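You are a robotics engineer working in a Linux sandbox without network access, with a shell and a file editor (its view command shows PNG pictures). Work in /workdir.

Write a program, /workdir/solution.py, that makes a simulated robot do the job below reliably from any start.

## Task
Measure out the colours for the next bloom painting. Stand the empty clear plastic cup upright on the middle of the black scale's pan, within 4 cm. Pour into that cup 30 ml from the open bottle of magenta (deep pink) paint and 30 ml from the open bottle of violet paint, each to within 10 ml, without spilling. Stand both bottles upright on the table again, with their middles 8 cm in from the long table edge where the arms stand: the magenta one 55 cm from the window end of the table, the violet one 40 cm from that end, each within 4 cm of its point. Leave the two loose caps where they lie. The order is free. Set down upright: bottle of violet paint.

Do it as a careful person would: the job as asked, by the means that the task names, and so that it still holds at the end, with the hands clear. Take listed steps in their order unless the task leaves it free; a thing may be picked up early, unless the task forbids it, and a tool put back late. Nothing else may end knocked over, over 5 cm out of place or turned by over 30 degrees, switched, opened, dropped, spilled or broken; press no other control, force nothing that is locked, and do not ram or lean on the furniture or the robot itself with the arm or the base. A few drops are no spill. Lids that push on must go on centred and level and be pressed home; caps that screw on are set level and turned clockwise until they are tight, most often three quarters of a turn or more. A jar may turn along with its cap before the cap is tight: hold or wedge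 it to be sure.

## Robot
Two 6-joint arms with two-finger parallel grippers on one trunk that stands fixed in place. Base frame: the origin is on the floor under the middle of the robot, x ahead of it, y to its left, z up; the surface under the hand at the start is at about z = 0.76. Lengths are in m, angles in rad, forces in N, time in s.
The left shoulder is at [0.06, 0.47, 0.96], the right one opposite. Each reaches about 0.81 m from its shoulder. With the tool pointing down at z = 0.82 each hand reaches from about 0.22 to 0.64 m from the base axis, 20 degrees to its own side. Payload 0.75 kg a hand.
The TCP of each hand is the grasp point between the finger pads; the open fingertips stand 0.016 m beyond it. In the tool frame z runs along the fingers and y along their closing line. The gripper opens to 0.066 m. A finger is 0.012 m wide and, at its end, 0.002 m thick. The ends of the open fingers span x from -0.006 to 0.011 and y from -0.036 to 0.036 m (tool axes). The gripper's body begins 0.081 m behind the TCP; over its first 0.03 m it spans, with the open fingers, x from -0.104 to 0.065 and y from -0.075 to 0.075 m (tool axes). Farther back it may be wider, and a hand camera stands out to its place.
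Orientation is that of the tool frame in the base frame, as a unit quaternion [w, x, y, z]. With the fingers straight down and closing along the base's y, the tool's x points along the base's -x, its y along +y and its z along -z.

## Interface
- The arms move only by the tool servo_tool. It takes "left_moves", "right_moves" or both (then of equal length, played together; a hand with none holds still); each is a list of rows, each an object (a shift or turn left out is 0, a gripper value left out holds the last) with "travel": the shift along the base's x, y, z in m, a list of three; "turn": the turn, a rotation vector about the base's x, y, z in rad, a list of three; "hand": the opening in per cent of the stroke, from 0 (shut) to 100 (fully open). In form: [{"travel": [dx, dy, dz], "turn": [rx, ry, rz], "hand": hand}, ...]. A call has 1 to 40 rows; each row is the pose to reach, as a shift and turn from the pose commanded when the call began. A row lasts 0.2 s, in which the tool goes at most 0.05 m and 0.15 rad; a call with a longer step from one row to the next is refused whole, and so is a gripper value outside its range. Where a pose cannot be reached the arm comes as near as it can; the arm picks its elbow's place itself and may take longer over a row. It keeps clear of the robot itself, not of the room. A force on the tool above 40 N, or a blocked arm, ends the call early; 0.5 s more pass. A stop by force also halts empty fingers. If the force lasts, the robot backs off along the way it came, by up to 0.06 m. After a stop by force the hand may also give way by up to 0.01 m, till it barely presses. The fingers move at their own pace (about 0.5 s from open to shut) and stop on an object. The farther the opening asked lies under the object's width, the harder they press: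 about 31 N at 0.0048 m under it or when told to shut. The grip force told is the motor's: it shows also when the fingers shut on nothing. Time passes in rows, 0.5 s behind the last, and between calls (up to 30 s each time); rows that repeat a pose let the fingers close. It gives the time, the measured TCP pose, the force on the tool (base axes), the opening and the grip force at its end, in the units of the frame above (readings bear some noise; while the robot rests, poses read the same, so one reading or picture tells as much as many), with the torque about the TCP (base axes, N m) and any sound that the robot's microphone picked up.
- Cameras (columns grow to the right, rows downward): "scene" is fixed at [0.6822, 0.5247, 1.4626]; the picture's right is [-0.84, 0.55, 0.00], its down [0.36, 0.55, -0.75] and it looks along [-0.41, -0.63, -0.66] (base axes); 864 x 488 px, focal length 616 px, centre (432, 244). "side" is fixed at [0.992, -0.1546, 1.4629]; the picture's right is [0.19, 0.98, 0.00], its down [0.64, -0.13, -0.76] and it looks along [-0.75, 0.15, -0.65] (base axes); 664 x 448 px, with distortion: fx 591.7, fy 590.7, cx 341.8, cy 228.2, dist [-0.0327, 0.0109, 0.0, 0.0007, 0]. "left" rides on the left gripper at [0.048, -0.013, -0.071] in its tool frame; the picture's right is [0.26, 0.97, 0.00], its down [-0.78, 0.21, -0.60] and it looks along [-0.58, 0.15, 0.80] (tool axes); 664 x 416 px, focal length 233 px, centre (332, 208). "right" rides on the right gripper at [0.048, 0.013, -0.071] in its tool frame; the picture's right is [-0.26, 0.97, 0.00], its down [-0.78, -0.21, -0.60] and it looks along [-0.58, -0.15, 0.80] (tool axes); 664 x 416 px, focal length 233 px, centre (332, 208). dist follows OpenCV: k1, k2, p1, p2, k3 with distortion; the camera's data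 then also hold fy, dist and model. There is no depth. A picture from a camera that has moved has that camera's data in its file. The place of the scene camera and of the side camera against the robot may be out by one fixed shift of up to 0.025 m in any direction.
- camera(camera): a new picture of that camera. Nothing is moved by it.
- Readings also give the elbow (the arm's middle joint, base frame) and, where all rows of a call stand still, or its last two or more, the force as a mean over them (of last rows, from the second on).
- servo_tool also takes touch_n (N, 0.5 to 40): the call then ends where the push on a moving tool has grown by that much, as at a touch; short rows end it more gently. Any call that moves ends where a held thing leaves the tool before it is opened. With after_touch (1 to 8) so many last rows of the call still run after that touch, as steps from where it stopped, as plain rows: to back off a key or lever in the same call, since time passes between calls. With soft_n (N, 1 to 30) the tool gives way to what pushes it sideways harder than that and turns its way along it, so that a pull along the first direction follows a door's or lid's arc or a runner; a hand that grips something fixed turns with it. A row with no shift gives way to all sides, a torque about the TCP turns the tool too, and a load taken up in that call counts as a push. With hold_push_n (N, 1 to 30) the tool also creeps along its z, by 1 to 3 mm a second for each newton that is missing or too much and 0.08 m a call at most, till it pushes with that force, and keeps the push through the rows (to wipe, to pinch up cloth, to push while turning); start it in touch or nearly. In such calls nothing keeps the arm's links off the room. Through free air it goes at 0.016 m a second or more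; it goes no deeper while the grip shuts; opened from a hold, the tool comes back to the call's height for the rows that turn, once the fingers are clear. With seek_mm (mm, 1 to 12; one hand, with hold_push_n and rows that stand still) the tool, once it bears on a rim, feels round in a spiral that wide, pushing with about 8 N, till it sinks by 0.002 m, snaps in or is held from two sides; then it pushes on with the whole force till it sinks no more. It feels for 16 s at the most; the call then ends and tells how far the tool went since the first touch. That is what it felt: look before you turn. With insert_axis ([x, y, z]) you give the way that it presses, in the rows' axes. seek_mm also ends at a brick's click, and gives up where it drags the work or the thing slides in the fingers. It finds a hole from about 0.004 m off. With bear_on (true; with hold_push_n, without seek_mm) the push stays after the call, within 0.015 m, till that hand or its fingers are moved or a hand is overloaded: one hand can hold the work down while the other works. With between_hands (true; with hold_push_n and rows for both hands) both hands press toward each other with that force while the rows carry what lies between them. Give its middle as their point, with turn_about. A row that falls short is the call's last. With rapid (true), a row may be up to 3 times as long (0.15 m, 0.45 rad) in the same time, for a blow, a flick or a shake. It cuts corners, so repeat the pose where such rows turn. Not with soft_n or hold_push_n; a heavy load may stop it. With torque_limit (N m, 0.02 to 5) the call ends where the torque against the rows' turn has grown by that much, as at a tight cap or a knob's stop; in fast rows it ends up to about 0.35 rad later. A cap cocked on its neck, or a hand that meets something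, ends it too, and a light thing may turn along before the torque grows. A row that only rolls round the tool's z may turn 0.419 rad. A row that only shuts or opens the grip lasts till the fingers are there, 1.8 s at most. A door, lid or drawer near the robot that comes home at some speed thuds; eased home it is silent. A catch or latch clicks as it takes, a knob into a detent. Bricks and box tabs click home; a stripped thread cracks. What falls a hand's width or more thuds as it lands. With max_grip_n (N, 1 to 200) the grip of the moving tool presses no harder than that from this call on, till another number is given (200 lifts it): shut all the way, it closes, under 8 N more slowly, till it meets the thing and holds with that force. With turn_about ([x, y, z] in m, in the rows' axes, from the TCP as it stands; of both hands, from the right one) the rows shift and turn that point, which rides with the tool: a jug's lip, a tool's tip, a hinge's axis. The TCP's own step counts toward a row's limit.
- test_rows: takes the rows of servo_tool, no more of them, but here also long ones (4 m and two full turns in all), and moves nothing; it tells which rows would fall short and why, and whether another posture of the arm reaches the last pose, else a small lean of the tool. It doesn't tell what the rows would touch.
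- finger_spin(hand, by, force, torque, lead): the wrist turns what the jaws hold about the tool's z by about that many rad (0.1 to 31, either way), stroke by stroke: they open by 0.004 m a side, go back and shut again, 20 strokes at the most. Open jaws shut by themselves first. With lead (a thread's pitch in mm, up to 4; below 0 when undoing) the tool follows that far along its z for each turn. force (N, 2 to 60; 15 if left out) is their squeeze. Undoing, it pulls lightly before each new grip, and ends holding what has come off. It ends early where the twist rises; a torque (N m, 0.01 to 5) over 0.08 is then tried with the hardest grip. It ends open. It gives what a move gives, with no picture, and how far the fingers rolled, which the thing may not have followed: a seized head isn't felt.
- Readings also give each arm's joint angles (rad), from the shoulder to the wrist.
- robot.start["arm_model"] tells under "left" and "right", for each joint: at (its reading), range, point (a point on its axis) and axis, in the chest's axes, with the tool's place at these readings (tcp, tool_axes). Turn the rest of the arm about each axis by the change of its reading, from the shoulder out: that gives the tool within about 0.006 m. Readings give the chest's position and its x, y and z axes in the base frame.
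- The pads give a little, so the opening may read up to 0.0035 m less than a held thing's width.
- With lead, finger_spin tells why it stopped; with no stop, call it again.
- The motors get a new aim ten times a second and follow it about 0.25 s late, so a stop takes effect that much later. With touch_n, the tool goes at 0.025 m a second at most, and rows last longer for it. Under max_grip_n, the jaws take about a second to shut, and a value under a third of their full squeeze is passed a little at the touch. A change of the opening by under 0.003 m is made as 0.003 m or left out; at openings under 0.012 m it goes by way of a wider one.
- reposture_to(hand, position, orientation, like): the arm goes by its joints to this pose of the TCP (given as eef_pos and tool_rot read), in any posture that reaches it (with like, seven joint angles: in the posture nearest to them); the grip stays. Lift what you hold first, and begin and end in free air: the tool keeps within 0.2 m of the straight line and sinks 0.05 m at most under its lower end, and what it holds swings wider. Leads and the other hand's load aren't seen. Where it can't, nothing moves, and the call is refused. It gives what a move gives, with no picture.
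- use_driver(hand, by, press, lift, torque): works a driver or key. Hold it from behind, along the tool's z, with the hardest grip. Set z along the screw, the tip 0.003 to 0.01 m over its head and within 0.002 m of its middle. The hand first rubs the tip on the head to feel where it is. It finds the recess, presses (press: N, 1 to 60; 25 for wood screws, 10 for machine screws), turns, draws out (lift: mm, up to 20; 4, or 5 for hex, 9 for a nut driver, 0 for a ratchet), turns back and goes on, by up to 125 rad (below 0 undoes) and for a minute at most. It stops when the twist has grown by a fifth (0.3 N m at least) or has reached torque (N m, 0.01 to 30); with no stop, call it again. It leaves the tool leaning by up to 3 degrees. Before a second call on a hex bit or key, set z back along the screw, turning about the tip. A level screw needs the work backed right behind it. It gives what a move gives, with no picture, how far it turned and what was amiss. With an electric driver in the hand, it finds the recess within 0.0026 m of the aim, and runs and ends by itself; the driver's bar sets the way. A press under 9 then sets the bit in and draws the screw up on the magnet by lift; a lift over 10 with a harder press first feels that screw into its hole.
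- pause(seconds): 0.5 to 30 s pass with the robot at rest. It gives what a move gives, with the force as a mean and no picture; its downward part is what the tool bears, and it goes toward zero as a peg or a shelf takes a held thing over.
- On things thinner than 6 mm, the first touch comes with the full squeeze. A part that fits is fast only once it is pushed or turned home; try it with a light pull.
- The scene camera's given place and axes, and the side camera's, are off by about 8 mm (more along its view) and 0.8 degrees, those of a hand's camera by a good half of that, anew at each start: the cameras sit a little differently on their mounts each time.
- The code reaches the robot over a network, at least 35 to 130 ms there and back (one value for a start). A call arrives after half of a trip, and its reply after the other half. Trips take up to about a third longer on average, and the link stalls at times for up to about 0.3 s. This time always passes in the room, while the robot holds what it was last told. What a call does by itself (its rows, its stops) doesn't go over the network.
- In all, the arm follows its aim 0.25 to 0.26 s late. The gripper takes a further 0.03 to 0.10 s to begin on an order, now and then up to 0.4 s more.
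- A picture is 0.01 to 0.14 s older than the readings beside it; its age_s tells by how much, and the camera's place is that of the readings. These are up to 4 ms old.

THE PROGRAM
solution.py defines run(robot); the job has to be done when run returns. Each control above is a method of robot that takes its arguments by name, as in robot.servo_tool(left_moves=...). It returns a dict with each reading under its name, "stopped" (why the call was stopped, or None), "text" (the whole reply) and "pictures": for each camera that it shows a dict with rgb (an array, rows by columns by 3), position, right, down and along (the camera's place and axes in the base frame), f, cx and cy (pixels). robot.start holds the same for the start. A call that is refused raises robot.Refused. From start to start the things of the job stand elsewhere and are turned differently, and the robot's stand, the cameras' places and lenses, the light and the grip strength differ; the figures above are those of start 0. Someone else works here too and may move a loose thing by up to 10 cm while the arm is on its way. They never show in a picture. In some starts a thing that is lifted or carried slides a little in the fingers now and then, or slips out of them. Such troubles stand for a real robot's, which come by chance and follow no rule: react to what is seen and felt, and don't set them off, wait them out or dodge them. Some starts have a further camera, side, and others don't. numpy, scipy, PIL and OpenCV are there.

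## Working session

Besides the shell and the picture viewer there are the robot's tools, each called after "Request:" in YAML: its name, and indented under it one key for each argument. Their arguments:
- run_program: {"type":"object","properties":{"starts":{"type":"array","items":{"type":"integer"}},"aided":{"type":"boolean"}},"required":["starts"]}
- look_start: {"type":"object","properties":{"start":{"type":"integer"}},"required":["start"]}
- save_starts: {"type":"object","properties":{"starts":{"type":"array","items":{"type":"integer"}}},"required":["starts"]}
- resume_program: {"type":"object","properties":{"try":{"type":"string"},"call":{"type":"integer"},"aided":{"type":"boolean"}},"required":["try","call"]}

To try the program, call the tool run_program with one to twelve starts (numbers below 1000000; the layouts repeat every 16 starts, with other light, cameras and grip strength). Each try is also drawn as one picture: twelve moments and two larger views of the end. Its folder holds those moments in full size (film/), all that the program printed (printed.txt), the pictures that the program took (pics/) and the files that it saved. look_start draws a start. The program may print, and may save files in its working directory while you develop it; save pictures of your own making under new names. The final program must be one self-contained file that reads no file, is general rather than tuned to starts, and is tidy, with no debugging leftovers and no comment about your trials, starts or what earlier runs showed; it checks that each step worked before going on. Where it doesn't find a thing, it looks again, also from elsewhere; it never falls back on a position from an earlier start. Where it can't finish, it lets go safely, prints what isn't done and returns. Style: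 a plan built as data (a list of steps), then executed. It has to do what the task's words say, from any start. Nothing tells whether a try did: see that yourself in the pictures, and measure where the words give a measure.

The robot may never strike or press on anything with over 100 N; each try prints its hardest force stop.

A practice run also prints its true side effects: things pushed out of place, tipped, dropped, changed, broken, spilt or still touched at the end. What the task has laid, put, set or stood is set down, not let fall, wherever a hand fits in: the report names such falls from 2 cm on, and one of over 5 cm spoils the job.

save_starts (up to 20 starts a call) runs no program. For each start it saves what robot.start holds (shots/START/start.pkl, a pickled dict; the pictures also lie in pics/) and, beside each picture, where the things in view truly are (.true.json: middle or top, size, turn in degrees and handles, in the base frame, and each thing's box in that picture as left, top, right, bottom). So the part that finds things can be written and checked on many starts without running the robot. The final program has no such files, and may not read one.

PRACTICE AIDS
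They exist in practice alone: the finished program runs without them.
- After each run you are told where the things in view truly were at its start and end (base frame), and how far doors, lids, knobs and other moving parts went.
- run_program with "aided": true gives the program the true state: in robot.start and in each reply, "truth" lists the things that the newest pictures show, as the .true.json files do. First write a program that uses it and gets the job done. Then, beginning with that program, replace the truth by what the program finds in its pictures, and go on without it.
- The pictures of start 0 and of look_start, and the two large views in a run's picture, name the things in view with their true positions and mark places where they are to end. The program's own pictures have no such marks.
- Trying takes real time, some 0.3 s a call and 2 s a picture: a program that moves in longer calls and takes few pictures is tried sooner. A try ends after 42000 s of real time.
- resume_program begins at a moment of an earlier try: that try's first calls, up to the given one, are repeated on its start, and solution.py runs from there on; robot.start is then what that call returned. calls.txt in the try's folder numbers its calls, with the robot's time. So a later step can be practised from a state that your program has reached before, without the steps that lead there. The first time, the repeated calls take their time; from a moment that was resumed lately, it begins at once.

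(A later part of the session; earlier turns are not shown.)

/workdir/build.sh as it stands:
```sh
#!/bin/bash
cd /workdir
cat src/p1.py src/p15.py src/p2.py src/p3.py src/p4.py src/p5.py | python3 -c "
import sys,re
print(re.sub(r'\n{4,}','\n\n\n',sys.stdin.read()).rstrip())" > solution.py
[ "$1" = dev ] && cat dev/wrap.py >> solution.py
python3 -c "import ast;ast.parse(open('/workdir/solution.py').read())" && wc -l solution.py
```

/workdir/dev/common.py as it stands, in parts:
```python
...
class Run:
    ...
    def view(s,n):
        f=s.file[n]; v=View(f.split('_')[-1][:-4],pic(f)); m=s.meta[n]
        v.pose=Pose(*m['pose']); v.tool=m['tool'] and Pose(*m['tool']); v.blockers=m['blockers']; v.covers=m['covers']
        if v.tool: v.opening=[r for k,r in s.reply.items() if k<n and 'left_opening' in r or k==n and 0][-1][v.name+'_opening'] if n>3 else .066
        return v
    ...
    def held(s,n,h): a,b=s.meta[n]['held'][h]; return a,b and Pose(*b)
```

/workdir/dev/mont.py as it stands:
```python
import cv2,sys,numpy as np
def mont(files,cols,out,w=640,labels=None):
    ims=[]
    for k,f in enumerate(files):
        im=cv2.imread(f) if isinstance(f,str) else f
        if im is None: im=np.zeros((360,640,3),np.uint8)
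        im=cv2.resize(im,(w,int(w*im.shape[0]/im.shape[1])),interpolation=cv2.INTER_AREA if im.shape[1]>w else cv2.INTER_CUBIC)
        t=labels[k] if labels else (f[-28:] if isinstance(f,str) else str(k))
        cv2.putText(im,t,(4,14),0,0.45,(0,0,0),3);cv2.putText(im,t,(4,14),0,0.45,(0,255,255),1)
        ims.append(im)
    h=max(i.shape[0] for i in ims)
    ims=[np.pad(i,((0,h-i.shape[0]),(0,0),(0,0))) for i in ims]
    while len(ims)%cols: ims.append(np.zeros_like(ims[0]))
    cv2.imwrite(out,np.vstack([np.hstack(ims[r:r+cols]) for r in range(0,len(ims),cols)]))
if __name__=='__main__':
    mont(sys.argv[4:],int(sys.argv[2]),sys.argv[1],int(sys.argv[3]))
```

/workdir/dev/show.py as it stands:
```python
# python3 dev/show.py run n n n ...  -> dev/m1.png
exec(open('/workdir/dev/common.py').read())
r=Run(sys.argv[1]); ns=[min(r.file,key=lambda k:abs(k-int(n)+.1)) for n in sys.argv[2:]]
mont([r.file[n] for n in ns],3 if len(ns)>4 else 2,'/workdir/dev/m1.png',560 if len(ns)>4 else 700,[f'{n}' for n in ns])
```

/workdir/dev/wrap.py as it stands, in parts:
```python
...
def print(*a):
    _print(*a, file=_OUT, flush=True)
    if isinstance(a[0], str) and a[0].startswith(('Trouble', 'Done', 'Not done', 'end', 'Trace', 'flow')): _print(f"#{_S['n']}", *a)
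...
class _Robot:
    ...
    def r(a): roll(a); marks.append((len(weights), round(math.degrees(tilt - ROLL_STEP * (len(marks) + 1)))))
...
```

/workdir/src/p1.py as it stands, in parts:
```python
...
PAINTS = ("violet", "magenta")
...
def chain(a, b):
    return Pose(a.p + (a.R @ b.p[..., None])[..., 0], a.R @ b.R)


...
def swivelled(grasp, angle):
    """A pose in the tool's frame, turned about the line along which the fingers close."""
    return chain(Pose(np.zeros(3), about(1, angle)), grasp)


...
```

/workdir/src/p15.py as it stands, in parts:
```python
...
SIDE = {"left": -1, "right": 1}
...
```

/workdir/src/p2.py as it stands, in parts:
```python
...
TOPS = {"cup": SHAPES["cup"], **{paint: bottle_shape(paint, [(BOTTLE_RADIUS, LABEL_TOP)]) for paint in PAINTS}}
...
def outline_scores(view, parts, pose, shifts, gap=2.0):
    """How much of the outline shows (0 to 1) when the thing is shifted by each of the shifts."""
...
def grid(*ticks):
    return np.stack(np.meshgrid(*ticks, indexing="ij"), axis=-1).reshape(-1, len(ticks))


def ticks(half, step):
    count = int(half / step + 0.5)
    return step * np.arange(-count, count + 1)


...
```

Request:
run_program:
  starts: [120,121,122,123,124,125,126,127,128,129,130,131]
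  aided: true

```text
start 120: the program ran to its end; ended at 270 s after 412 calls; force stops 0; side effects: none; picture: runs/025_start120/film.png
truly, at the start (base frame, m): mixing cup middle [0.515, 0.292, 0.796], turned -6.0 degrees; paint scale pan top [0.428, 0.113, 0.778], turned -90.0 degrees; bottle of magenta paint middle [0.289, 0.314, 0.834], turned 158.0 degrees; front of the table top [0.39, -0.17, 0.76], turned -90.0 degrees; bottle of violet paint middle [0.455, -0.126, 0.834], turned -8.0 degrees; paint scale tare button middle [0.324, 0.058, 0.779], slid to -0.0 (shut 0.0, open 0.002); paint scale middle [0.41, 0.113, 0.769], turned -90.0 degrees; spirit level middle [0.535, -0.267, 0.786], turned -90.0 degrees; lid middle [0.35, -0.35, 0.769], turned -90.0 degrees; lid middle [0.35, 0.4, 0.769], turned -90.0 degrees; sponge middle [0.66, -0.21, 0.776]
truly, at the end (base frame, m): mixing cup middle [0.421, 0.108, 0.814], turned -22.0 degrees; paint scale pan top [0.428, 0.113, 0.778], turned -90.0 degrees; bottle of magenta paint middle [0.344, -0.094, 0.834], turned 149.0 degrees; front of the table top [0.39, -0.17, 0.76], turned -90.0 degrees; bottle of violet paint middle [0.338, -0.237, 0.834], turned 19.0 degrees; paint scale tare button middle [0.324, 0.058, 0.779], slid to -0.0 (shut 0.0, open 0.002); paint scale middle [0.41, 0.113, 0.769], turned -90.0 degrees; lid middle [0.35, -0.35, 0.769], turned -90.0 degrees; lid middle [0.35, 0.4, 0.769], turned -90.0 degrees; spirit level middle [0.535, -0.267, 0.786], turned -90.0 degrees
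truly, parts that move: paint scale tare button slides from 0 (shut) to 2 (open) mm: -0 at the start, -0 to -0 on the way, -0 at the end; paint tray turns from 0 (shut) to 360 (open) degrees: 0 at the start, 0 to 0 on the way, 0 at the end; dial turns from 0 (shut) to 355 (open) degrees: 0 at the start, 0 to 0 on the way, 0 at the end; blower switch slides from 0 (shut) to 14 (open) mm: 0 at the start, 0 to 0 on the way, 0 at the end; medium pump slides from 0 (shut) to 13 (open) mm: -0 at the start, -0 to -0 on the way, -0 at the end
#412 Done: 37 g of violet, 35 g of magenta in the cup.
#412 end #412 t=269 cpu=28

start 121: the program ran to its end; ended at 227 s after 383 calls; force stops 0; side effects: none; picture: runs/025_start121/film.png
truly, at the start (base frame, m): mixing cup middle [0.494, 0.313, 0.796], turned 14.0 degrees; paint scale pan top [0.428, 0.11, 0.778], turned -90.0 degrees; bottle of magenta paint middle [0.352, 0.32, 0.834], turned 96.0 degrees; front of the table top [0.39, -0.17, 0.76], turned -90.0 degrees; bottle of violet paint middle [0.45, -0.166, 0.834], turned 128.0 degrees; paint scale middle [0.41, 0.11, 0.769], turned -90.0 degrees; paint scale tare button middle [0.324, 0.055, 0.779], slid to -0.0 (shut 0.0, open 0.002); lid middle [0.35, 0.4, 0.769], turned -90.0 degrees; spirit level middle [0.535, -0.27, 0.786], turned -90.0 degrees; lid middle [0.35, -0.35, 0.769], turned -90.0 degrees; sponge middle [0.66, -0.21, 0.776]
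truly, at the end (base frame, m): mixing cup middle [0.424, 0.105, 0.814], turned -2.0 degrees; paint scale pan top [0.428, 0.11, 0.778], turned -90.0 degrees; bottle of magenta paint middle [0.333, -0.094, 0.834], turned 69.0 degrees; front of the table top [0.39, -0.17, 0.76], turned -90.0 degrees; bottle of violet paint middle [0.336, -0.239, 0.834], turned 152.0 degrees; paint scale tare button middle [0.324, 0.055, 0.779], slid to -0.0 (shut 0.0, open 0.002); lid middle [0.35, -0.35, 0.769], turned -90.0 degrees; paint scale middle [0.41, 0.11, 0.769], turned -90.0 degrees; lid middle [0.35, 0.4, 0.769], turned -90.0 degrees; spirit level middle [0.535, -0.27, 0.786], turned -90.0 degrees
truly, parts that move: paint scale tare button slides from 0 (shut) to 2 (open) mm: -0 at the start, -0 to -0 on the way, -0 at the end; paint tray turns from 0 (shut) to 360 (open) degrees: 0 at the start, 0 to 0 on the way, 0 at the end; dial turns from 0 (shut) to 355 (open) degrees: 0 at the start, 0 to 0 on the way, 0 at the end; medium pump slides from 0 (shut) to 13 (open) mm: -0 at the start, -0 to -0 on the way, -0 at the end; blower switch slides from 0 (shut) to 14 (open) mm: 0 at the start, 0 to 0 on the way, 0 at the end
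#383 Done: 35 g of violet, 34 g of magenta in the cup.
#383 end #383 t=227 cpu=27

start 122: the program ran to its end; ended at 231 s after 373 calls; force stops 0; side effects: none; picture: runs/025_start122/film.png
truly, at the start (base frame, m): mixing cup middle [0.483, 0.334, 0.796], turned 27.0 degrees; paint scale pan top [0.428, 0.106, 0.778], turned -90.0 degrees; bottle of magenta paint middle [0.292, 0.341, 0.834], turned 175.0 degrees; front of the table top [0.39, -0.17, 0.76], turned -90.0 degrees; bottle of violet paint middle [0.442, -0.101, 0.834], turned 152.0 degrees; paint scale tare button middle [0.324, 0.051, 0.779], slid to -0.0 (shut 0.0, open 0.002); paint scale middle [0.41, 0.106, 0.769], turned -90.0 degrees; lid middle [0.35, 0.4, 0.769], turned -90.0 degrees; spirit level middle [0.535, -0.274, 0.786], turned -90.0 degrees; lid middle [0.35, -0.35, 0.769], turned -90.0 degrees; sponge middle [0.66, -0.21, 0.776]
truly, at the end (base frame, m): mixing cup middle [0.423, 0.122, 0.814], turned -11.0 degrees; paint scale pan top [0.428, 0.106, 0.778], turned -90.0 degrees; bottle of magenta paint middle [0.334, -0.088, 0.834], turned 169.0 degrees; front of the table top [0.39, -0.17, 0.76], turned -90.0 degrees; bottle of violet paint middle [0.335, -0.235, 0.834], turned 99.0 degrees; paint scale tare button middle [0.324, 0.051, 0.779], slid to -0.0 (shut 0.0, open 0.002); lid middle [0.35, -0.35, 0.769], turned -90.0 degrees; paint scale middle [0.41, 0.106, 0.769], turned -90.0 degrees; lid middle [0.35, 0.4, 0.769], turned -90.0 degrees; spirit level middle [0.535, -0.274, 0.786], turned -90.0 degrees
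truly, parts that move: paint scale tare button slides from 0 (shut) to 2 (open) mm: -0 at the start, -0 to -0 on the way, -0 at the end; paint tray turns from 0 (shut) to 360 (open) degrees: 0 at the start, 0 to 0 on the way, 0 at the end; dial turns from 0 (shut) to 355 (open) degrees: 0 at the start, 0 to 0 on the way, 0 at the end; blower switch slides from 0 (shut) to 14 (open) mm: 0 at the start, 0 to 0 on the way, 0 at the end
#373 Done: 35 g of violet, 35 g of magenta in the cup.
#373 end #373 t=231 cpu=27

start 123: the program ran to its end; ended at 236 s after 357 calls; force stops 0; side effects: none; picture: runs/025_start123/film.png
truly, at the start (base frame, m): mixing cup middle [0.525, 0.343, 0.796], turned 1.0 degrees; paint scale pan top [0.428, 0.114, 0.778], turned -90.0 degrees; bottle of magenta paint middle [0.386, 0.324, 0.834], turned 101.0 degrees; front of the table top [0.39, -0.17, 0.76], turned -90.0 degrees; bottle of violet paint middle [0.444, -0.192, 0.834], turned -162.0 degrees; paint scale middle [0.41, 0.114, 0.769], turned -90.0 degrees; lid middle [0.35, 0.4, 0.769], turned -90.0 degrees; paint scale tare button middle [0.324, 0.059, 0.779], slid to -0.0 (shut 0.0, open 0.002); lid middle [0.35, -0.35, 0.769], turned -90.0 degrees; spirit level middle [0.535, -0.266, 0.786], turned -90.0 degrees
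truly, at the end (base frame, m): mixing cup middle [0.429, 0.124, 0.814], turned -38.0 degrees; paint scale pan top [0.428, 0.114, 0.778], turned -90.0 degrees; bottle of magenta paint middle [0.337, -0.095, 0.834], turned 62.0 degrees; front of the table top [0.39, -0.17, 0.76], turned -90.0 degrees; bottle of violet paint middle [0.336, -0.242, 0.834], turned 93.0 degrees; paint scale tare button middle [0.324, 0.059, 0.779], slid to -0.0 (shut 0.0, open 0.002); paint scale middle [0.41, 0.114, 0.769], turned -90.0 degrees; lid middle [0.35, -0.35, 0.769], turned -90.0 degrees; lid middle [0.35, 0.4, 0.769], turned -90.0 degrees; spirit level middle [0.535, -0.266, 0.786], turned -90.0 degrees
truly, parts that move: paint scale tare button slides from 0 (shut) to 2 (open) mm: -0 at the start, -0 to -0 on the way, -0 at the end; paint tray turns from 0 (shut) to 360 (open) degrees: 0 at the start, 0 to 0 on the way, 0 at the end; medium pump slides from 0 (shut) to 13 (open) mm: -0 at the start, -0 to -0 on the way, -0 at the end; dial turns from 0 (shut) to 355 (open) degrees: 0 at the start, 0 to 0 on the way, 0 at the end; blower switch slides from 0 (shut) to 14 (open) mm: 0 at the start, 0 to 0 on the way, 0 at the end
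#357 Done: 36 g of violet, 35 g of magenta in the cup.
#357 end #357 t=236 cpu=24

start 124: the program ran to its end; ended at 223 s after 320 calls; force stops 0; side effects: none; picture: runs/025_start124/film.png
truly, at the start (base frame, m): mixing cup middle [0.484, 0.293, 0.796], turned 99.0 degrees; paint scale pan top [0.463, 0.07, 0.778], turned -90.0 degrees; bottle of magenta paint middle [0.379, 0.228, 0.834], turned -146.0 degrees; front of the table top [0.39, -0.17, 0.76], turned -90.0 degrees; bottle of violet paint middle [0.443, -0.103, 0.834], turned 66.0 degrees; lid middle [0.35, 0.4, 0.769], turned -90.0 degrees; paint scale middle [0.445, 0.07, 0.769], turned -90.0 degrees; paint scale tare button middle [0.359, 0.015, 0.779], slid to -0.0 (shut 0.0, open 0.002); lid middle [0.35, -0.35, 0.769], turned -90.0 degrees
truly, at the end (base frame, m): mixing cup middle [0.456, 0.077, 0.814], turned 79.0 degrees; paint scale pan top [0.463, 0.07, 0.778], turned -90.0 degrees; bottle of magenta paint middle [0.333, -0.094, 0.834], turned -167.0 degrees; front of the table top [0.39, -0.17, 0.76], turned -90.0 degrees; bottle of violet paint middle [0.329, -0.238, 0.834], turned 88.0 degrees; lid middle [0.35, -0.35, 0.769], turned -90.0 degrees; lid middle [0.35, 0.4, 0.769], turned -90.0 degrees; paint scale tare button middle [0.359, 0.015, 0.779], slid to -0.0 (shut 0.0, open 0.002); paint scale middle [0.445, 0.07, 0.769], turned -90.0 degrees; spirit level middle [0.57, -0.31, 0.786], turned -90.0 degrees
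truly, parts that move: paint scale tare button slides from 0 (shut) to 2 (open) mm: -0 at the start, -0 to -0 on the way, -0 at the end; paint tray turns from 0 (shut) to 360 (open) degrees: 0 at the start, 0 to 0 on the way, 0 at the end; dial turns from 0 (shut) to 355 (open) degrees: 0 at the start, 0 to 0 on the way, 0 at the end; blower switch slides from 0 (shut) to 14 (open) mm: 0 at the start, 0 to 0 on the way, 0 at the end; medium pump slides from 0 (shut) to 13 (open) mm: -0 at the start, -0 to -0 on the way, -0 at the end; gas knob of the torch turns from 0 (shut) to 90 (open) degrees: 0 at the start, 0 to 0 on the way, 0 at the end
#320 Done: 37 g of violet, 35 g of magenta in the cup.
#320 end #320 t=223 cpu=25

start 125: the program ran to its end; ended at 293 s after 431 calls; force stops 0; side effects: none; picture: runs/025_start125/film.png
truly, at the start (base frame, m): mixing cup middle [0.458, 0.366, 0.796], turned -82.0 degrees; paint scale pan top [0.386, 0.07, 0.778], turned -90.0 degrees; bottle of magenta paint middle [0.338, 0.257, 0.834], turned -94.0 degrees; front of the table top [0.39, -0.17, 0.76], turned -90.0 degrees; bottle of violet paint middle [0.384, -0.167, 0.834], turned -37.0 degrees; paint scale tare button middle [0.282, 0.015, 0.779], slid to -0.0 (shut 0.0, open 0.002); paint scale middle [0.368, 0.07, 0.769], turned -90.0 degrees; lid middle [0.35, 0.4, 0.769], turned -90.0 degrees; lid middle [0.35, -0.35, 0.769], turned -90.0 degrees; spirit level middle [0.493, -0.31, 0.786], turned -90.0 degrees
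truly, at the end (base frame, m): mixing cup middle [0.382, 0.087, 0.814], turned -126.0 degrees; paint scale pan top [0.386, 0.07, 0.778], turned -90.0 degrees; bottle of magenta paint middle [0.34, -0.089, 0.834], turned -82.0 degrees; front of the table top [0.39, -0.17, 0.76], turned -90.0 degrees; bottle of violet paint middle [0.336, -0.232, 0.834], turned -18.0 degrees; lid middle [0.35, 0.4, 0.769], turned -90.0 degrees; lid middle [0.35, -0.35, 0.769], turned -90.0 degrees; spirit level middle [0.493, -0.31, 0.786], turned -90.0 degrees; paint scale middle [0.368, 0.07, 0.769], turned -90.0 degrees; paint scale tare button middle [0.282, 0.015, 0.779], slid to -0.0 (shut 0.0, open 0.002)
truly, parts that move: paint scale tare button slides from 0 (shut) to 2 (open) mm: -0 at the start, -0 to -0 on the way, -0 at the end; paint tray turns from 0 (shut) to 360 (open) degrees: 0 at the start, 0 to 0 on the way, 0 at the end; dial turns from 0 (shut) to 355 (open) degrees: 0 at the start, 0 to 0 on the way, 0 at the end; medium pump slides from 0 (shut) to 13 (open) mm: -0 at the start, -0 to -0 on the way, -0 at the end; blower switch slides from 0 (shut) to 14 (open) mm: 0 at the start, 0 to 0 on the way, 0 at the end
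#76 Trouble: the violet has slid in the fingers.
#431 Done: 34 g of violet, 35 g of magenta in the cup.
#431 end #431 t=292 cpu=29

start 126: the program ran to its end; ended at 284 s after 380 calls; force stops 0; side effects: none; picture: runs/025_start126/film.png
truly, at the start (base frame, m): mixing cup middle [0.487, 0.401, 0.796], turned -36.0 degrees; paint scale pan top [0.428, 0.103, 0.778], turned -90.0 degrees; bottle of magenta paint middle [0.482, 0.271, 0.834], turned -119.0 degrees; front of the table top [0.39, -0.17, 0.76], turned -90.0 degrees; bottle of violet paint middle [0.397, -0.176, 0.834], turned 68.0 degrees; paint scale tare button middle [0.324, 0.048, 0.779], slid to -0.0 (shut 0.0, open 0.002); paint scale middle [0.41, 0.103, 0.769], turned -90.0 degrees; spirit level middle [0.535, -0.277, 0.786], turned -90.0 degrees; lid middle [0.35, -0.35, 0.769], turned -90.0 degrees; lid middle [0.35, 0.4, 0.769], turned -90.0 degrees; sponge middle [0.66, -0.21, 0.776]
truly, at the end (base frame, m): mixing cup middle [0.423, 0.108, 0.814], turned -86.0 degrees; paint scale pan top [0.428, 0.103, 0.778], turned -90.0 degrees; bottle of magenta paint middle [0.324, -0.085, 0.834], turned -151.0 degrees; front of the table top [0.39, -0.17, 0.76], turned -90.0 degrees; bottle of violet paint middle [0.335, -0.232, 0.834], turned 85.0 degrees; lid middle [0.35, -0.35, 0.769], turned -90.0 degrees; lid middle [0.35, 0.4, 0.769], turned -90.0 degrees; spirit level middle [0.535, -0.277, 0.786], turned -90.0 degrees; paint scale middle [0.41, 0.103, 0.769], turned -90.0 degrees; paint scale tare button middle [0.324, 0.048, 0.779], slid to -0.0 (shut 0.0, open 0.002)
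truly, parts that move: paint scale tare button slides from 0 (shut) to 2 (open) mm: -0 at the start, -0 to -0 on the way, -0 at the end; paint tray turns from 0 (shut) to 360 (open) degrees: 0 at the start, 0 to 0 on the way, 0 at the end; dial turns from 0 (shut) to 355 (open) degrees: 0 at the start, 0 to 0 on the way, 0 at the end; medium pump slides from 0 (shut) to 13 (open) mm: -0 at the start, -0 to -0 on the way, -0 at the end; blower switch slides from 0 (shut) to 14 (open) mm: 0 at the start, 0 to 0 on the way, 0 at the end
#208 Trouble: the left arm stopped short: stopped in row 8 (left hand): the held thing left the tool; the commanded pose is now the measured one.
#380 Done: 35 g of violet, 34 g of magenta in the cup.
#380 end #380 t=284 cpu=27

start 127: the program ran to its end; ended at 227 s after 400 calls; force stops 0; side effects: none; picture: runs/025_start127/film.png
truly, at the start (base frame, m): mixing cup middle [0.471, 0.309, 0.796], turned 33.0 degrees; paint scale pan top [0.428, 0.038, 0.778], turned -90.0 degrees; bottle of magenta paint middle [0.367, 0.274, 0.834], turned -71.0 degrees; front of the table top [0.39, -0.17, 0.76], turned -90.0 degrees; bottle of violet paint middle [0.366, -0.165, 0.834], turned 174.0 degrees; paint scale tare button middle [0.324, -0.017, 0.779], slid to -0.0 (shut 0.0, open 0.002); paint scale middle [0.41, 0.038, 0.769], turned -90.0 degrees; lid middle [0.35, -0.35, 0.769], turned -90.0 degrees; lid middle [0.35, 0.4, 0.769], turned -90.0 degrees; spirit level middle [0.535, -0.342, 0.786], turned -90.0 degrees; sponge middle [0.66, -0.21, 0.776]
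truly, at the end (base frame, m): mixing cup middle [0.436, 0.039, 0.814], turned -9.0 degrees; paint scale pan top [0.428, 0.038, 0.778], turned -90.0 degrees; bottle of magenta paint middle [0.337, -0.099, 0.834], turned -125.0 degrees; front of the table top [0.39, -0.17, 0.76], turned -90.0 degrees; bottle of violet paint middle [0.338, -0.235, 0.834], turned -177.0 degrees; lid middle [0.35, -0.35, 0.769], turned -90.0 degrees; lid middle [0.35, 0.4, 0.769], turned -90.0 degrees; paint scale tare button middle [0.324, -0.017, 0.779], slid to -0.0 (shut 0.0, open 0.002); paint scale middle [0.41, 0.038, 0.769], turned -90.0 degrees; spirit level middle [0.535, -0.342, 0.786], turned -90.0 degrees
truly, parts that move: paint scale tare button slides from 0 (shut) to 2 (open) mm: -0 at the start, -0 to -0 on the way, -0 at the end; paint tray turns from 0 (shut) to 360 (open) degrees: 0 at the start, 0 to 0 on the way, 0 at the end; dial turns from 0 (shut) to 355 (open) degrees: 0 at the start, 0 to 0 on the way, 0 at the end; medium pump slides from 0 (shut) to 13 (open) mm: -0 at the start, -0 to -0 on the way, -0 at the end; gas knob of the torch turns from 0 (shut) to 90 (open) degrees: 0 at the start, 0 to 0 on the way, 0 at the end; igniter of the torch slides from 0 (shut) to 4 (open) mm: -0 at the start, -0 to -0 on the way, -0 at the end; blower switch slides from 0 (shut) to 14 (open) mm: 0 at the start, 0 to 0 on the way, 0 at the end
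#400 Done: 34 g of violet, 36 g of magenta in the cup.
#400 end #400 t=227 cpu=26

start 128: the program ran to its end; ended at 270 s after 395 calls; force stops 0; side effects: none; picture: runs/025_start128/film.png
truly, at the start (base frame, m): mixing cup middle [0.525, 0.169, 0.796], turned 78.0 degrees; paint scale pan top [0.37, 0.07, 0.778], turned -90.0 degrees; bottle of magenta paint middle [0.292, 0.25, 0.834], turned -90.0 degrees; front of the table top [0.39, -0.17, 0.76], turned -90.0 degrees; bottle of violet paint middle [0.381, -0.213, 0.834], turned -14.0 degrees; paint scale tare button middle [0.266, 0.015, 0.779], slid to -0.0 (shut 0.0, open 0.002); paint scale middle [0.352, 0.07, 0.769], turned -90.0 degrees; lid middle [0.35, -0.35, 0.769], turned -90.0 degrees; spirit level middle [0.477, -0.31, 0.786], turned -90.0 degrees; lid middle [0.35, 0.4, 0.769], turned -90.0 degrees
truly, at the end (base frame, m): mixing cup middle [0.37, 0.07, 0.814], turned 45.0 degrees; paint scale pan top [0.37, 0.07, 0.778], turned -90.0 degrees; bottle of magenta paint middle [0.34, -0.089, 0.834], turned -52.0 degrees; front of the table top [0.39, -0.17, 0.76], turned -90.0 degrees; bottle of violet paint middle [0.336, -0.235, 0.834], turned 0.0 degrees; lid middle [0.35, -0.35, 0.769], turned -90.0 degrees; lid middle [0.35, 0.4, 0.769], turned -90.0 degrees; spirit level middle [0.477, -0.31, 0.786], turned -90.0 degrees; paint scale middle [0.352, 0.07, 0.769], turned -90.0 degrees; paint scale tare button middle [0.266, 0.015, 0.779], slid to -0.0 (shut 0.0, open 0.002)
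truly, parts that move: paint scale tare button slides from 0 (shut) to 2 (open) mm: -0 at the start, -0 to -0 on the way, -0 at the end; dial turns from 0 (shut) to 355 (open) degrees: 0 at the start, 0 to 0 on the way, 0 at the end; paint tray turns from 0 (shut) to 360 (open) degrees: 0 at the start, 0 to 0 on the way, 0 at the end; medium pump slides from 0 (shut) to 13 (open) mm: -0 at the start, -0 to -0 on the way, -0 at the end; blower switch slides from 0 (shut) to 14 (open) mm: 0 at the start, 0 to 0 on the way, 0 at the end
#24 Trouble: the cup is not where it was.
#395 Done: 35 g of violet, 34 g of magenta in the cup.
#395 end #395 t=270 cpu=28

start 129: the program ran to its end; ended at 252 s after 402 calls; force stops 0; side effects: none; picture: runs/025_start129/film.png
truly, at the start (base frame, m): mixing cup middle [0.371, 0.276, 0.796], turned -84.0 degrees; paint scale pan top [0.428, 0.109, 0.778], turned -90.0 degrees; bottle of magenta paint middle [0.42, 0.384, 0.834], turned -99.0 degrees; front of the table top [0.39, -0.17, 0.76], turned -90.0 degrees; bottle of violet paint middle [0.446, -0.071, 0.834], turned -151.0 degrees; paint scale tare button middle [0.324, 0.054, 0.779], slid to -0.0 (shut 0.0, open 0.002); lid middle [0.35, 0.4, 0.769], turned -90.0 degrees; paint scale middle [0.41, 0.109, 0.769], turned -90.0 degrees; spirit level middle [0.535, -0.271, 0.786], turned -90.0 degrees; lid middle [0.35, -0.35, 0.769], turned -90.0 degrees; sponge middle [0.66, -0.21, 0.776]
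truly, at the end (base frame, m): mixing cup middle [0.423, 0.106, 0.814], turned -80.0 degrees; paint scale pan top [0.428, 0.109, 0.778], turned -90.0 degrees; bottle of magenta paint middle [0.342, -0.084, 0.834], turned -144.0 degrees; front of the table top [0.39, -0.17, 0.76], turned -90.0 degrees; bottle of violet paint middle [0.337, -0.226, 0.834], turned -142.0 degrees; paint scale tare button middle [0.324, 0.054, 0.779], slid to -0.0 (shut 0.0, open 0.002); lid middle [0.35, -0.35, 0.769], turned -90.0 degrees; paint scale middle [0.41, 0.109, 0.769], turned -90.0 degrees; lid middle [0.35, 0.4, 0.769], turned -90.0 degrees; spirit level middle [0.535, -0.271, 0.786], turned -90.0 degrees
truly, parts that move: paint scale tare button slides from 0 (shut) to 2 (open) mm: -0 at the start, -0 to -0 on the way, -0 at the end; dial turns from 0 (shut) to 355 (open) degrees: 0 at the start, 0 to 0 on the way, 0 at the end; blower switch slides from 0 (shut) to 14 (open) mm: 0 at the start, 0 to 0 on the way, 0 at the end; medium pump slides from 0 (shut) to 13 (open) mm: -0 at the start, -0 to -0 on the way, -0 at the end; paint tray turns from 0 (shut) to 360 (open) degrees: 0 at the start, 0 to 0 on the way, 0 at the end
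#402 Done: 35 g of violet, 34 g of magenta in the cup.
#402 end #402 t=251 cpu=27

start 130: the program ran to its end; ended at 230 s after 399 calls; force stops 0; side effects: none; picture: runs/025_start130/film.png
truly, at the start (base frame, m): mixing cup middle [0.438, 0.222, 0.796], turned -170.0 degrees; paint scale pan top [0.407, 0.07, 0.778], turned -90.0 degrees; bottle of magenta paint middle [0.263, 0.259, 0.834], turned 25.0 degrees; front of the table top [0.34, -0.17, 0.76], turned -90.0 degrees; bottle of violet paint middle [0.432, -0.181, 0.834], turned -27.0 degrees; paint scale middle [0.389, 0.07, 0.769], turned -90.0 degrees; paint scale tare button middle [0.303, 0.015, 0.779], slid to -0.0 (shut 0.0, open 0.002); lid middle [0.3, 0.4, 0.769], turned -90.0 degrees; lid middle [0.3, -0.35, 0.769], turned -90.0 degrees
truly, at the end (base frame, m): mixing cup middle [0.406, 0.07, 0.814], turned 179.0 degrees; paint scale pan top [0.407, 0.07, 0.778], turned -90.0 degrees; bottle of magenta paint middle [0.289, -0.095, 0.834], turned 30.0 degrees; front of the table top [0.34, -0.17, 0.76], turned -90.0 degrees; bottle of violet paint middle [0.287, -0.235, 0.834], turned -19.0 degrees; lid middle [0.3, -0.35, 0.769], turned -90.0 degrees; paint scale middle [0.389, 0.07, 0.769], turned -90.0 degrees; paint scale tare button middle [0.303, 0.015, 0.779], slid to -0.0 (shut 0.0, open 0.002); lid middle [0.3, 0.4, 0.769], turned -90.0 degrees; spirit level middle [0.514, -0.31, 0.786], turned -90.0 degrees
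truly, parts that move: paint scale tare button slides from 0 (shut) to 2 (open) mm: -0 at the start, -0 to -0 on the way, -0 at the end; dial turns from 0 (shut) to 355 (open) degrees: 0 at the start, 0 to 0 on the way, 0 at the end; blower switch slides from 0 (shut) to 14 (open) mm: 0 at the start, 0 to 0 on the way, 0 at the end; medium pump slides from 0 (shut) to 13 (open) mm: -0 at the start, -0 to -0 on the way, -0 at the end; gas knob of the torch turns from 0 (shut) to 90 (open) degrees: 0 at the start, 0 to 0 on the way, 0 at the end; spray cleaner trigger turns from 0 (shut) to 20 (open) degrees: -0 at the start, -0 to -0 on the way, -0 at the end; paint tray turns from 0 (shut) to 360 (open) degrees: 0 at the start, 0 to 0 on the way, 0 at the end; igniter of the torch slides from 0 (shut) to 4 (open) mm: -0 at the start, -0 to -0 on the way, -0 at the end
#399 Done: 35 g of violet, 33 g of magenta in the cup.
#399 end #399 t=230 cpu=26

start 131: the program ran to its end; ended at 285 s after 437 calls; force stops 0; side effects: none; picture: runs/025_start131/film.png
truly, at the start (base frame, m): mixing cup middle [0.416, 0.318, 0.796], turned 83.0 degrees; paint scale pan top [0.428, 0.103, 0.778], turned -90.0 degrees; bottle of magenta paint middle [0.296, 0.318, 0.834], turned -73.0 degrees; front of the table top [0.39, -0.17, 0.76], turned -90.0 degrees; bottle of violet paint middle [0.415, -0.127, 0.834], turned 161.0 degrees; paint scale tare button middle [0.324, 0.048, 0.779], slid to -0.0 (shut 0.0, open 0.002); paint scale middle [0.41, 0.103, 0.769], turned -90.0 degrees; lid middle [0.35, 0.4, 0.769], turned -90.0 degrees; lid middle [0.35, -0.35, 0.769], turned -90.0 degrees; spirit level middle [0.535, -0.277, 0.786], turned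 -90.0 degrees
truly, at the end (base frame, m): mixing cup middle [0.429, 0.103, 0.814], turned 55.0 degrees; paint scale pan top [0.428, 0.103, 0.778], turned -90.0 degrees; bottle of magenta paint middle [0.336, -0.086, 0.834], turned -88.0 degrees; front of the table top [0.39, -0.17, 0.76], turned -90.0 degrees; bottle of violet paint middle [0.34, -0.23, 0.834], turned -177.0 degrees; lid middle [0.35, -0.35, 0.769], turned -90.0 degrees; lid middle [0.35, 0.4, 0.769], turned -90.0 degrees; spirit level middle [0.535, -0.277, 0.786], turned -90.0 degrees; paint scale middle [0.41, 0.103, 0.769], turned -90.0 degrees; paint scale tare button middle [0.324, 0.048, 0.779], slid to -0.0 (shut 0.0, open 0.002)
truly, parts that move: paint scale tare button slides from 0 (shut) to 2 (open) mm: -0 at the start, -0 to -0 on the way, -0 at the end; paint tray turns from 0 (shut) to 360 (open) degrees: 0 at the start, 0 to 0 on the way, 0 at the end; dial turns from 0 (shut) to 355 (open) degrees: 0 at the start, 0 to 0 on the way, 0 at the end; gas knob of the torch turns from 0 (shut) to 90 (open) degrees: 0 at the start, 0 to 0 on the way, 0 at the end; medium pump slides from 0 (shut) to 13 (open) mm: -0 at the start, -0 to -0 on the way, -0 at the end; spray cleaner trigger turns from 0 (shut) to 20 (open) degrees: -0 at the start, -0 to -0 on the way, -0 at the end
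#74 Trouble: the violet has slid in the fingers.
#437 Done: 37 g of violet, 34 g of magenta in the cup.
#437 end #437 t=285 cpu=29
```

```bash
cd /workdir; export OMP_NUM_THREADS=1 OPENBLAS_NUM_THREADS=1
python3 dev/ev.py $(for i in $(seq 120 131); do echo 25:$i; done); echo; grep -n -A14 "Trouble" runs/025_start126/dev.txt | cut -c1-200; grep -B6 "Trouble" runs/025_start126/dev.txt | cut -c1-260; echo; grep -h "UNSEEN" runs/025*/dev.txt | cut -c1-170; echo; grep -h touched runs/025*/dev.txt | awk '{print $3,$4,$5,$6}' | tr '\n' ';'; echo; grep -h "weights" runs/025*/dev.txt | awk '{print $2, NF, $3,$4,$5,$6,$7, "...", $(NF-1), $NF}'
```

```text
25:120 #77 violet inhand [-18  -5   3]; #84 violet inhand [ -7 -10  -1]; #201 violet inhand [ 1 13  0]; #205 violet inhand [ 8 15  2]; #210 violet inhand [15  4  2]
25:121 
25:122 
25:123 #84 violet inhand [17 -6  5]; #209 violet inhand [-10  -5   4]
25:124 
25:125 #76 violet inhand [46 -2 28]; #233 violet inhand [12  2  0]; #275 magenta inhand [12 -7 -3]; #402 magenta inhand [-4 11  0]; #407 magenta inhand [-11  -6   7]
25:126 
25:127 #75 violet inhand [16  5 -4]; #82 violet inhand [ 9 11  0]; #196 violet inhand [-11 -14   0]; #201 violet inhand [-19  -1   3]
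25:128 #19 cup MOVED [-67  58   0]
25:129 #192 violet inhand [15  4  6]; #237 magenta inhand [13  1 -7]; #244 magenta inhand [13 -9  4]; #373 magenta inhand [-13   8  -2]; #378 magenta inhand [-13  -2   5]
25:130 
25:131 

72:Trouble: the left arm stopped short: stopped in row 8 (left hand): the held thing left the tool; the commanded pose is now the measured one.
73-  #212 touched 0.015 ([0.76, 0.908], 0)
74-#220 t=188 survey None
75-  #225 loc scale err[-4  0  0] t0/0; magenta err[-3  2  0] t0/0; violet err[-2 -7  0] t0/0; cup err[-3  1 -1] t0/0 
76-#225 t=190 pick magenta
77-  #229 loc scale err[-4  0  0] t0/0; violet err[-2 -7  0] t0/0; magenta err[-3  2  0] t0/0; cup err[-3  2 -1] t0/0 
78-  #233 ahead left magenta (array([ 47,  -5, 123]), 'magenta err[-3 -1 11] t4/0')
79-  #234 reach miss [-1 -1 -1] 0.6
80-  #235 ahead left magenta (array([64,  1, 99]), 'magenta err[-5  0  9] t4/0')
81-  #236 reach miss [-2 -1  0] 0.4
82-  #237 ahead left magenta (array([63,  3, 77]), 'magenta err[-5  0  8] t4/0')
83-  #238 reach miss [-1  0  1] 0.5
84-  #239 fingers magenta 0.51 [-6  4  2] 1 open 0.0661 [0.76, 0.908] 0
85-  #240 reach miss [-1  0  0] 0.3
86-  #242 fingers magenta 0.49 [-9  4  0] 0 open 0.0502 [0.76, 0.909] 0
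left_force: [-2.5, -0.9, -0.1]
left_moment: [0.09, 0.0, 0.22]
left_opening: 0.0215
left_grip_force: 33.0
left_joint angles: [0.129, 0.265, 0.0, 2.142, -1.459, -0.834, 0.92]
left_elbow: [0.195, 0.453, 1.
Trouble: the left arm stopped short: stopped in row 8 (left hand): the held thing left the tool; the commanded pose is now the measured one.

  #30 loc scale err[0 1 0] t0/0; violet err[ 0 -5  0] t0/0 UNSEEN ['magenta']
  #54 loc scale err[-4  5  0] t0/0; violet err[-3  2  0] t0/0; cup err[-3  7 -1] t0/0 UNSEEN ['magenta']

0.038 ([0.778, 0.85], 1);0.03 ([0.76, 0.908], 0);0.028 ([0.76, 0.909], 1);0.033 ([0.777, 0.852], 2);0.022 ([0.76, 0.908], 0);0.031 ([0.76, 0.909], 1);0.024 ([0.777, 0.852], 2);0.025 ([0.76, 0.908], 0);0.03 ([0.76, 0.908], 0);0.035 ([0.775, 0.857], 6);0.029 ([0.76, 0.908], 0);0.027 ([0.76, 0.908], 0);0.031 ([0.778, 0.85], 0);0.019 ([0.76, 0.908], 0);0.033 ([0.76, 0.909], 1);0.028 ([0.776, 0.856], 5);0.028 ([0.76, 0.908], 0);0.028 ([0.76, 0.908], 0);0.029 ([0.76, 0.908], 0);0.028 ([0.778, 0.85], 0);0.023 ([0.76, 0.908], 0);0.015 ([0.76, 0.908], 0);0.03 ([0.76, 0.909], 1);0.024 ([0.776, 0.855], 5);0.019 ([0.76, 0.909], 1);0.028 ([0.76, 0.908], 0);0.023 ([0.778, 0.85], 0);0.025 ([0.76, 0.908], 0);0.031 ([0.76, 0.908], 0);0.027 ([0.778, 0.849], 0);0.026 ([0.76, 0.908], 0);0.029 ([0.76, 0.908], 0);0.028 ([0.777, 0.851], 1);0.025 ([0.76, 0.908], 0);0.031 ([0.76, 0.908], 0);0.024 ([0.777, 0.852], 2);0.026 ([0.76, 0.908], 0);0.027 ([0.76, 0.908], 0);0.029 ([0.76, 0.908], 0);
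left 68 [22]7 [20]11 11 12 13 ... 37 [17]41
right 73 [27]44 [26]46 47 48 49 ... 75 [22]77
left 48 [21]7 [19]16 17 18 19 ... 39 39
right 82 [26]42 [24]44 44 45 45 ... 74 75
left 51 [23]7 [21]17 18 19 19 ... 40 40
right 61 [25]42 [23]48 48 49 49 ... 74 75
left 72 [26]7 [24]10 10 11 12 ... 37 [21]40
right 23 [21]43 [19]57 58 59 60 ... 74 75
left 24 [22]7 [21]23 24 25 26 ... 39 40
right 37 [19]42 [17]56 57 58 59 ... 76 77
left 49 [28]7 [26]13 15 16 17 ... 39 40
right 70 [24]41 [22]45 45 46 47 ... 71 [19]74
left 37 [23]7 [21]18 19 20 22 ... 39 40
right 55 [26]42 [24]43 45 47 48 ... [23]73 74
left 68 [25]7 [23]12 13 13 14 ... 39 40
right 78 [24]41 [22]42 42 42 43 ... 71 [17]74
left 39 [25]7 [23]18 19 20 21 ... 39 40
right 66 [22]42 [21]45 43 45 46 ... 72 73
left 50 [24]7 [22]11 13 14 15 ... 37 [21]40
right 83 [26]42 [25]44 44 45 46 ... 74 75
left 69 [22]7 [21]11 12 13 13 ... 39 40
right 73 [22]42 [20]45 45 45 46 ... 72 73
left 72 [26]7 [24]10 11 11 12 ... 37 [21]41
right 54 [22]44 [21]51 52 53 54 ... 71 [19]75
```

```bash
cd /workdir; export OMP_NUM_THREADS=1 OPENBLAS_NUM_THREADS=1; grep -B4 "Trouble" runs/025_start131/dev.txt | cut -c1-160; ./build.sh; python3 dev/lint.py | grep -v "unused local"; awk 'length>120' solution.py; grep -n -i "truth\|open(\|pickle\|debug\|trial\|todo\|dev only" solution.py; grep -n "print(" solution.py; tail -22 solution.py; md5sum solution.py; ls runs | sed 's/.*_start//' | sort -n -u | tr '\n' ' '
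```

```text
  #69 fingers violet 0.54 [ 4  0 -2] 0 open 0.0479 [0.848, 0.997] 1
#69 t=66 pour violet
  #72 loc scale err[3 1 0] t0/0; magenta err[3 4 0] t0/0; cup err[4 1 0] t0/0 
  #74 fingers violet 0.36 [16 -2  7] 0 open 0.0479 [0.864, 1.001] 49
Trouble: the violet has slid in the fingers.
1546 solution.py
unused globals {'LABEL_TOP', 'run'}
Trouble unused methods []
View unused methods []
Eyes unused methods []
Gauge unused methods []
Arm unused methods []
Job unused methods ['pick', 'place', 'pour']
stored only set()
1538:                print("Done:", ", ".join(f"{grams} g of {paint}" for paint, grams in job.poured.items()), "in the cup.")
1543:            print(f"Trouble: {trouble}.")
1546:    print("Not done:", ", ".join(f"{action} the {name}" for action, name in make_plan(job)) or "the last check")
            plan += [("pick", paint), ("pour", paint), ("place", paint)]
        elif not job.in_place(paint):
            plan += [("pick", paint), ("place", paint)]
    return plan


def run(robot):
    job = Job(robot)
    for _ in range(ROUNDS):
        try:
            job.survey()
            plan = make_plan(job)
            if not plan:
                print("Done:", ", ".join(f"{grams} g of {paint}" for paint, grams in job.poured.items()), "in the cup.")
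                return
            for action, name in plan:
                getattr(job, action)(name)
        except Trouble as trouble:
            print(f"Trouble: {trouble}.")
            job.recover()
    job.give_up()
    print("Not done:", ", ".join(f"{action} the {name}" for action, name in make_plan(job)) or "the last check")
8f2bc566e8c617271a3ef3f6b79cc4f8  solution.py
0 1 2 3 4 5 6 7 8 9 10 11 12 13 14 15 21 37 48 51 54 69 85 100 101 102 103 104 105 106 107 108 109 110 111 112 116 118 120 121 122 123 124 125 126 127 128 129 130 131 
```

```bash
cd /workdir; export OMP_NUM_THREADS=1 OPENBLAS_NUM_THREADS=1; grep -A9 "Trouble" runs/025_start131/dev.txt | cut -c1-160; python3 dev/show.py 25:131 67 69 74 82
```

```text
Trouble: the violet has slid in the fingers.
  #80 loc scale err[ 5 -3  0] t0/0; magenta err[5 0 0] t0/0; cup err[ 6 -2  0] t0/0 
  #83 fingers violet 0.51 [ 2 -1 -1] 0 open 0.0479 [0.865, 1.017] 4
  #86 loc scale err[ 3 -1  0] t0/0; violet err[ 4 -2  4] t4/4 
  #87 reach miss [ 0 -1  2] 0.3
  #88 fingers violet 0.54 [ 3  0 -1] 0 open 0.0479 [0.786, 0.934] 0
  #91 loc scale err[3 0 0] t0/0; violet err[ 2 -1  0] t1/0 
  #98 touched 0.026 ([0.76, 0.908], 0)
#100 t=96 survey None
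  #107 loc scale err[2 1 0] t0/0; magenta err[1 5 0] t0/0; violet err[ 2 -2  0] t0/0; cup err[3 1 0] t0/0 
```

View /workdir/dev/m1.png

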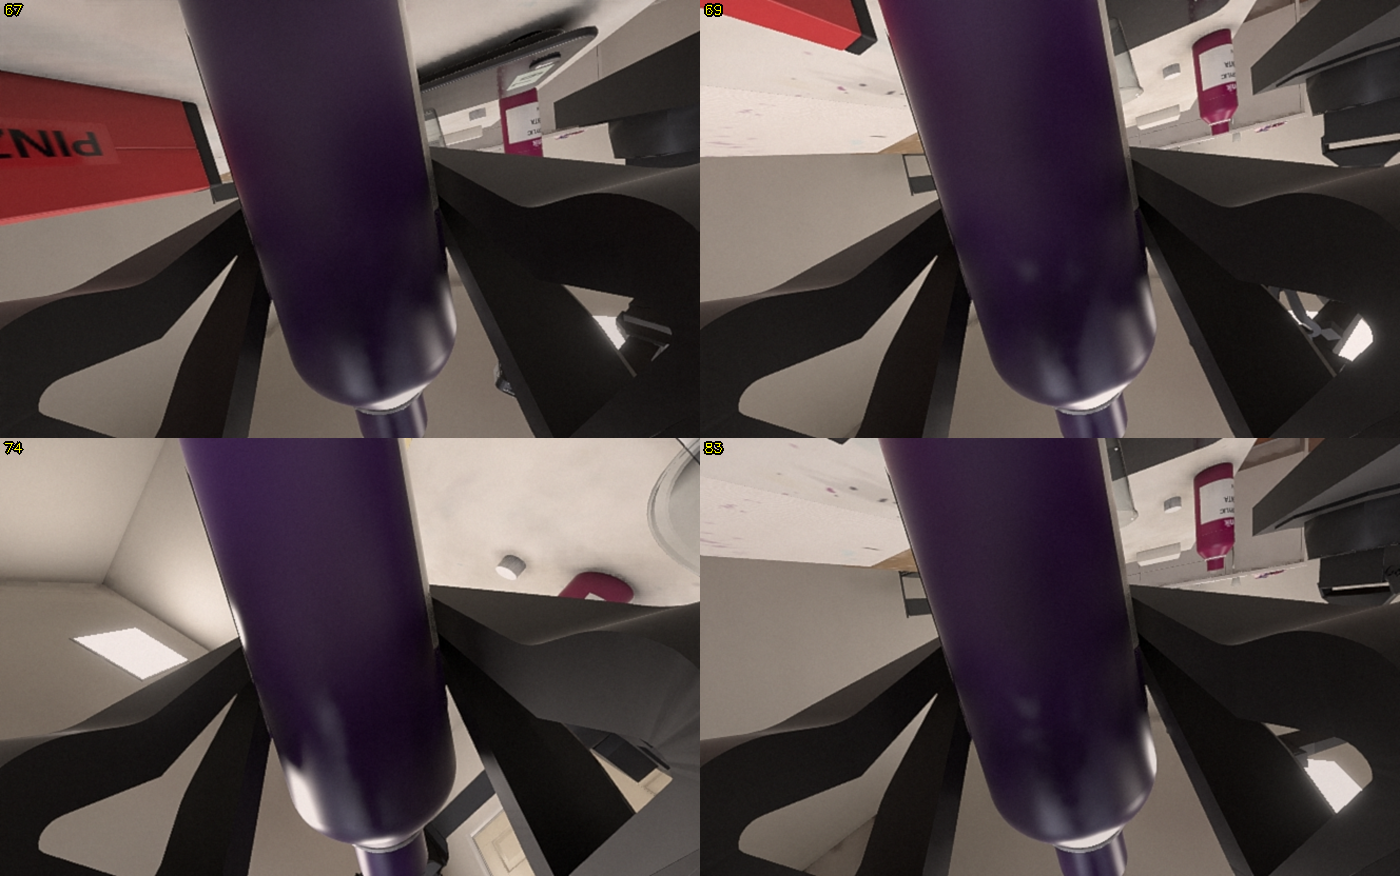

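```bash
cd /workdir; export OMP_NUM_THREADS=1 OPENBLAS_NUM_THREADS=1
cat > dev/t31.py <<'E'
# in-hand bottle pictures: best raw score near the first grasp vs slid by more than 14 mm
exec(open('/workdir/dev/common.py').read())
import re
dirs=[d for d in sorted(glob.glob('/workdir/runs/*')) if re.match(r'(\d+)_start(\d+)$',os.path.basename(d)) and int(os.path.basename(d)[:3])>=12 and os.path.exists(d+'/log.pkl')]
out=[]
for d in dirs[int(sys.argv[1])::2]:
    k=f"{int(os.path.basename(d)[:3])}:{d.split('start')[-1]}"
    try: r=Run(k)
    except Exception: continue
    first={}
    for n in sorted(r.meta):
        if n not in r.file: continue
        for h in SIDE:
            a,g=r.held(n,h)
            if a not in PAINTS: first.pop(h,None); continue
            g=first.setdefault(h,g)
            if not r.file[n].endswith(h+'.png'): continue
            v=r.view(n); axis,across=g.R[:,2],np.array([0,1.,0])
            steps=grid(np.arange(-.046,.015,.002),ticks(.004,.002),ticks(.004,.002)); sh=steps@np.array([axis,across,np.cross(axis,across)]); sw=np.radians(ticks(16,4))
            S=np.array([outline_scores(v,TOPS[a],chain(v.tool,swivelled(g,s)),sh@v.tool.R.T,5) for s in sw])-0.4*np.abs(sw)[:,None]
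            far=steps[:,0]<-0.014; near=np.abs(steps[:,0])<0.007
            out.append((k,n,a,S[:,near].max(),S[:,far].max(),steps[S.max(0).argmax(),0]))
pickle.dump(out,open(f'/workdir/dev/slide{sys.argv[1]}.pkl','wb'))
E
(timeout 570 python3 dev/t31.py 0 & timeout 570 python3 dev/t31.py 1; wait)
python3 - <<'E'
import pickle,numpy as np
o=sum((pickle.load(open(f'/workdir/dev/slide{k}.pkl','rb')) for k in (0,1)),[]); print(len(o))
for x in sorted(o,key=lambda x:x[3]-x[4]):
    if x[4]-x[3]>-0.01: print(x[0],x[1],x[2][0],f'near {x[3]:.2f} far {x[4]:.2f} d {x[4]-x[3]:.2f} at {x[5]*1e3:.0f}')
E
```

```text
797
15:13 161 v near 0.08 far 0.72 d 0.65 at -42
15:13 166 v near 0.08 far 0.71 d 0.63 at -42
18:13 23 v near 0.09 far 0.65 d 0.56 at -32
18:13 16 v near 0.10 far 0.64 d 0.54 at -32
15:13 80 v near 0.09 far 0.62 d 0.53 at -36
15:13 75 v near 0.09 far 0.62 d 0.53 at -34
12:4 200 m near 0.16 far 0.61 d 0.45 at -30
15:13 65 v near 0.20 far 0.61 d 0.41 at -30
12:4 195 m near 0.13 far 0.53 d 0.40 at -30
18:13 6 v near 0.21 far 0.61 d 0.39 at -30
12:4 193 m near 0.10 far 0.49 d 0.39 at -28
12:4 185 m near 0.11 far 0.49 d 0.38 at -30
12:4 282 m near 0.14 far 0.52 d 0.38 at -30
15:13 73 v near 0.22 far 0.59 d 0.38 at -32
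12:4 292 m near 0.14 far 0.52 d 0.37 at -30
12:4 287 m near 0.13 far 0.50 d 0.37 at -30
21:111 277 m near 0.09 far 0.41 d 0.31 at -46
21:111 290 m near 0.10 far 0.40 d 0.30 at -46
21:111 285 m near 0.10 far 0.39 d 0.29 at -46
21:102 308 m near 0.34 far 0.55 d 0.21 at -22
25:125 76 v near 0.09 far 0.30 d 0.21 at -46
25:125 90 v near 0.11 far 0.32 d 0.21 at -46
25:125 85 v near 0.10 far 0.30 d 0.20 at -46
25:129 192 v near 0.51 far 0.70 d 0.19 at -16
25:129 197 v near 0.49 far 0.63 d 0.13 at -18
18:13 205 v near 0.49 far 0.61 d 0.12 at -12
18:13 210 v near 0.50 far 0.62 d 0.12 at -12
25:122 83 v near 0.39 far 0.48 d 0.09 at -46
25:122 75 v near 0.41 far 0.48 d 0.07 at -18
21:105 84 v near 0.44 far 0.51 d 0.07 at -20
25:131 74 v near 0.37 far 0.43 d 0.06 at -36
25:122 88 v near 0.45 far 0.50 d 0.05 at -22
25:120 253 m near 0.17 far 0.22 d 0.05 at -20
25:120 255 m near 0.18 far 0.22 d 0.04 at -20
21:103 83 v near 0.33 far 0.37 d 0.04 at -22
25:122 77 v near 0.44 far 0.48 d 0.03 at -18
25:131 130 v near 0.37 far 0.40 d 0.03 at -36
21:103 88 v near 0.35 far 0.38 d 0.03 at -16
14:10 79 v near 0.46 far 0.48 d 0.03 at -20
25:131 132 v near 0.38 far 0.40 d 0.02 at -20
20:116 384 m near 0.31 far 0.33 d 0.02 at -12
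14:10 202 v near 0.43 far 0.45 d 0.01 at -38
21:102 317 m near 0.31 far 0.32 d 0.01 at -22
25:121 225 m near 0.24 far 0.25 d 0.01 at 12
15:21 103 v near 0.40 far 0.40 d 0.00 at 14
21:102 324 m near 0.30 far 0.30 d -0.01 at -6
25:121 223 m near 0.25 far 0.24 d -0.01 at 12
15:11 80 v near 0.43 far 0.43 d -0.01 at -4
```

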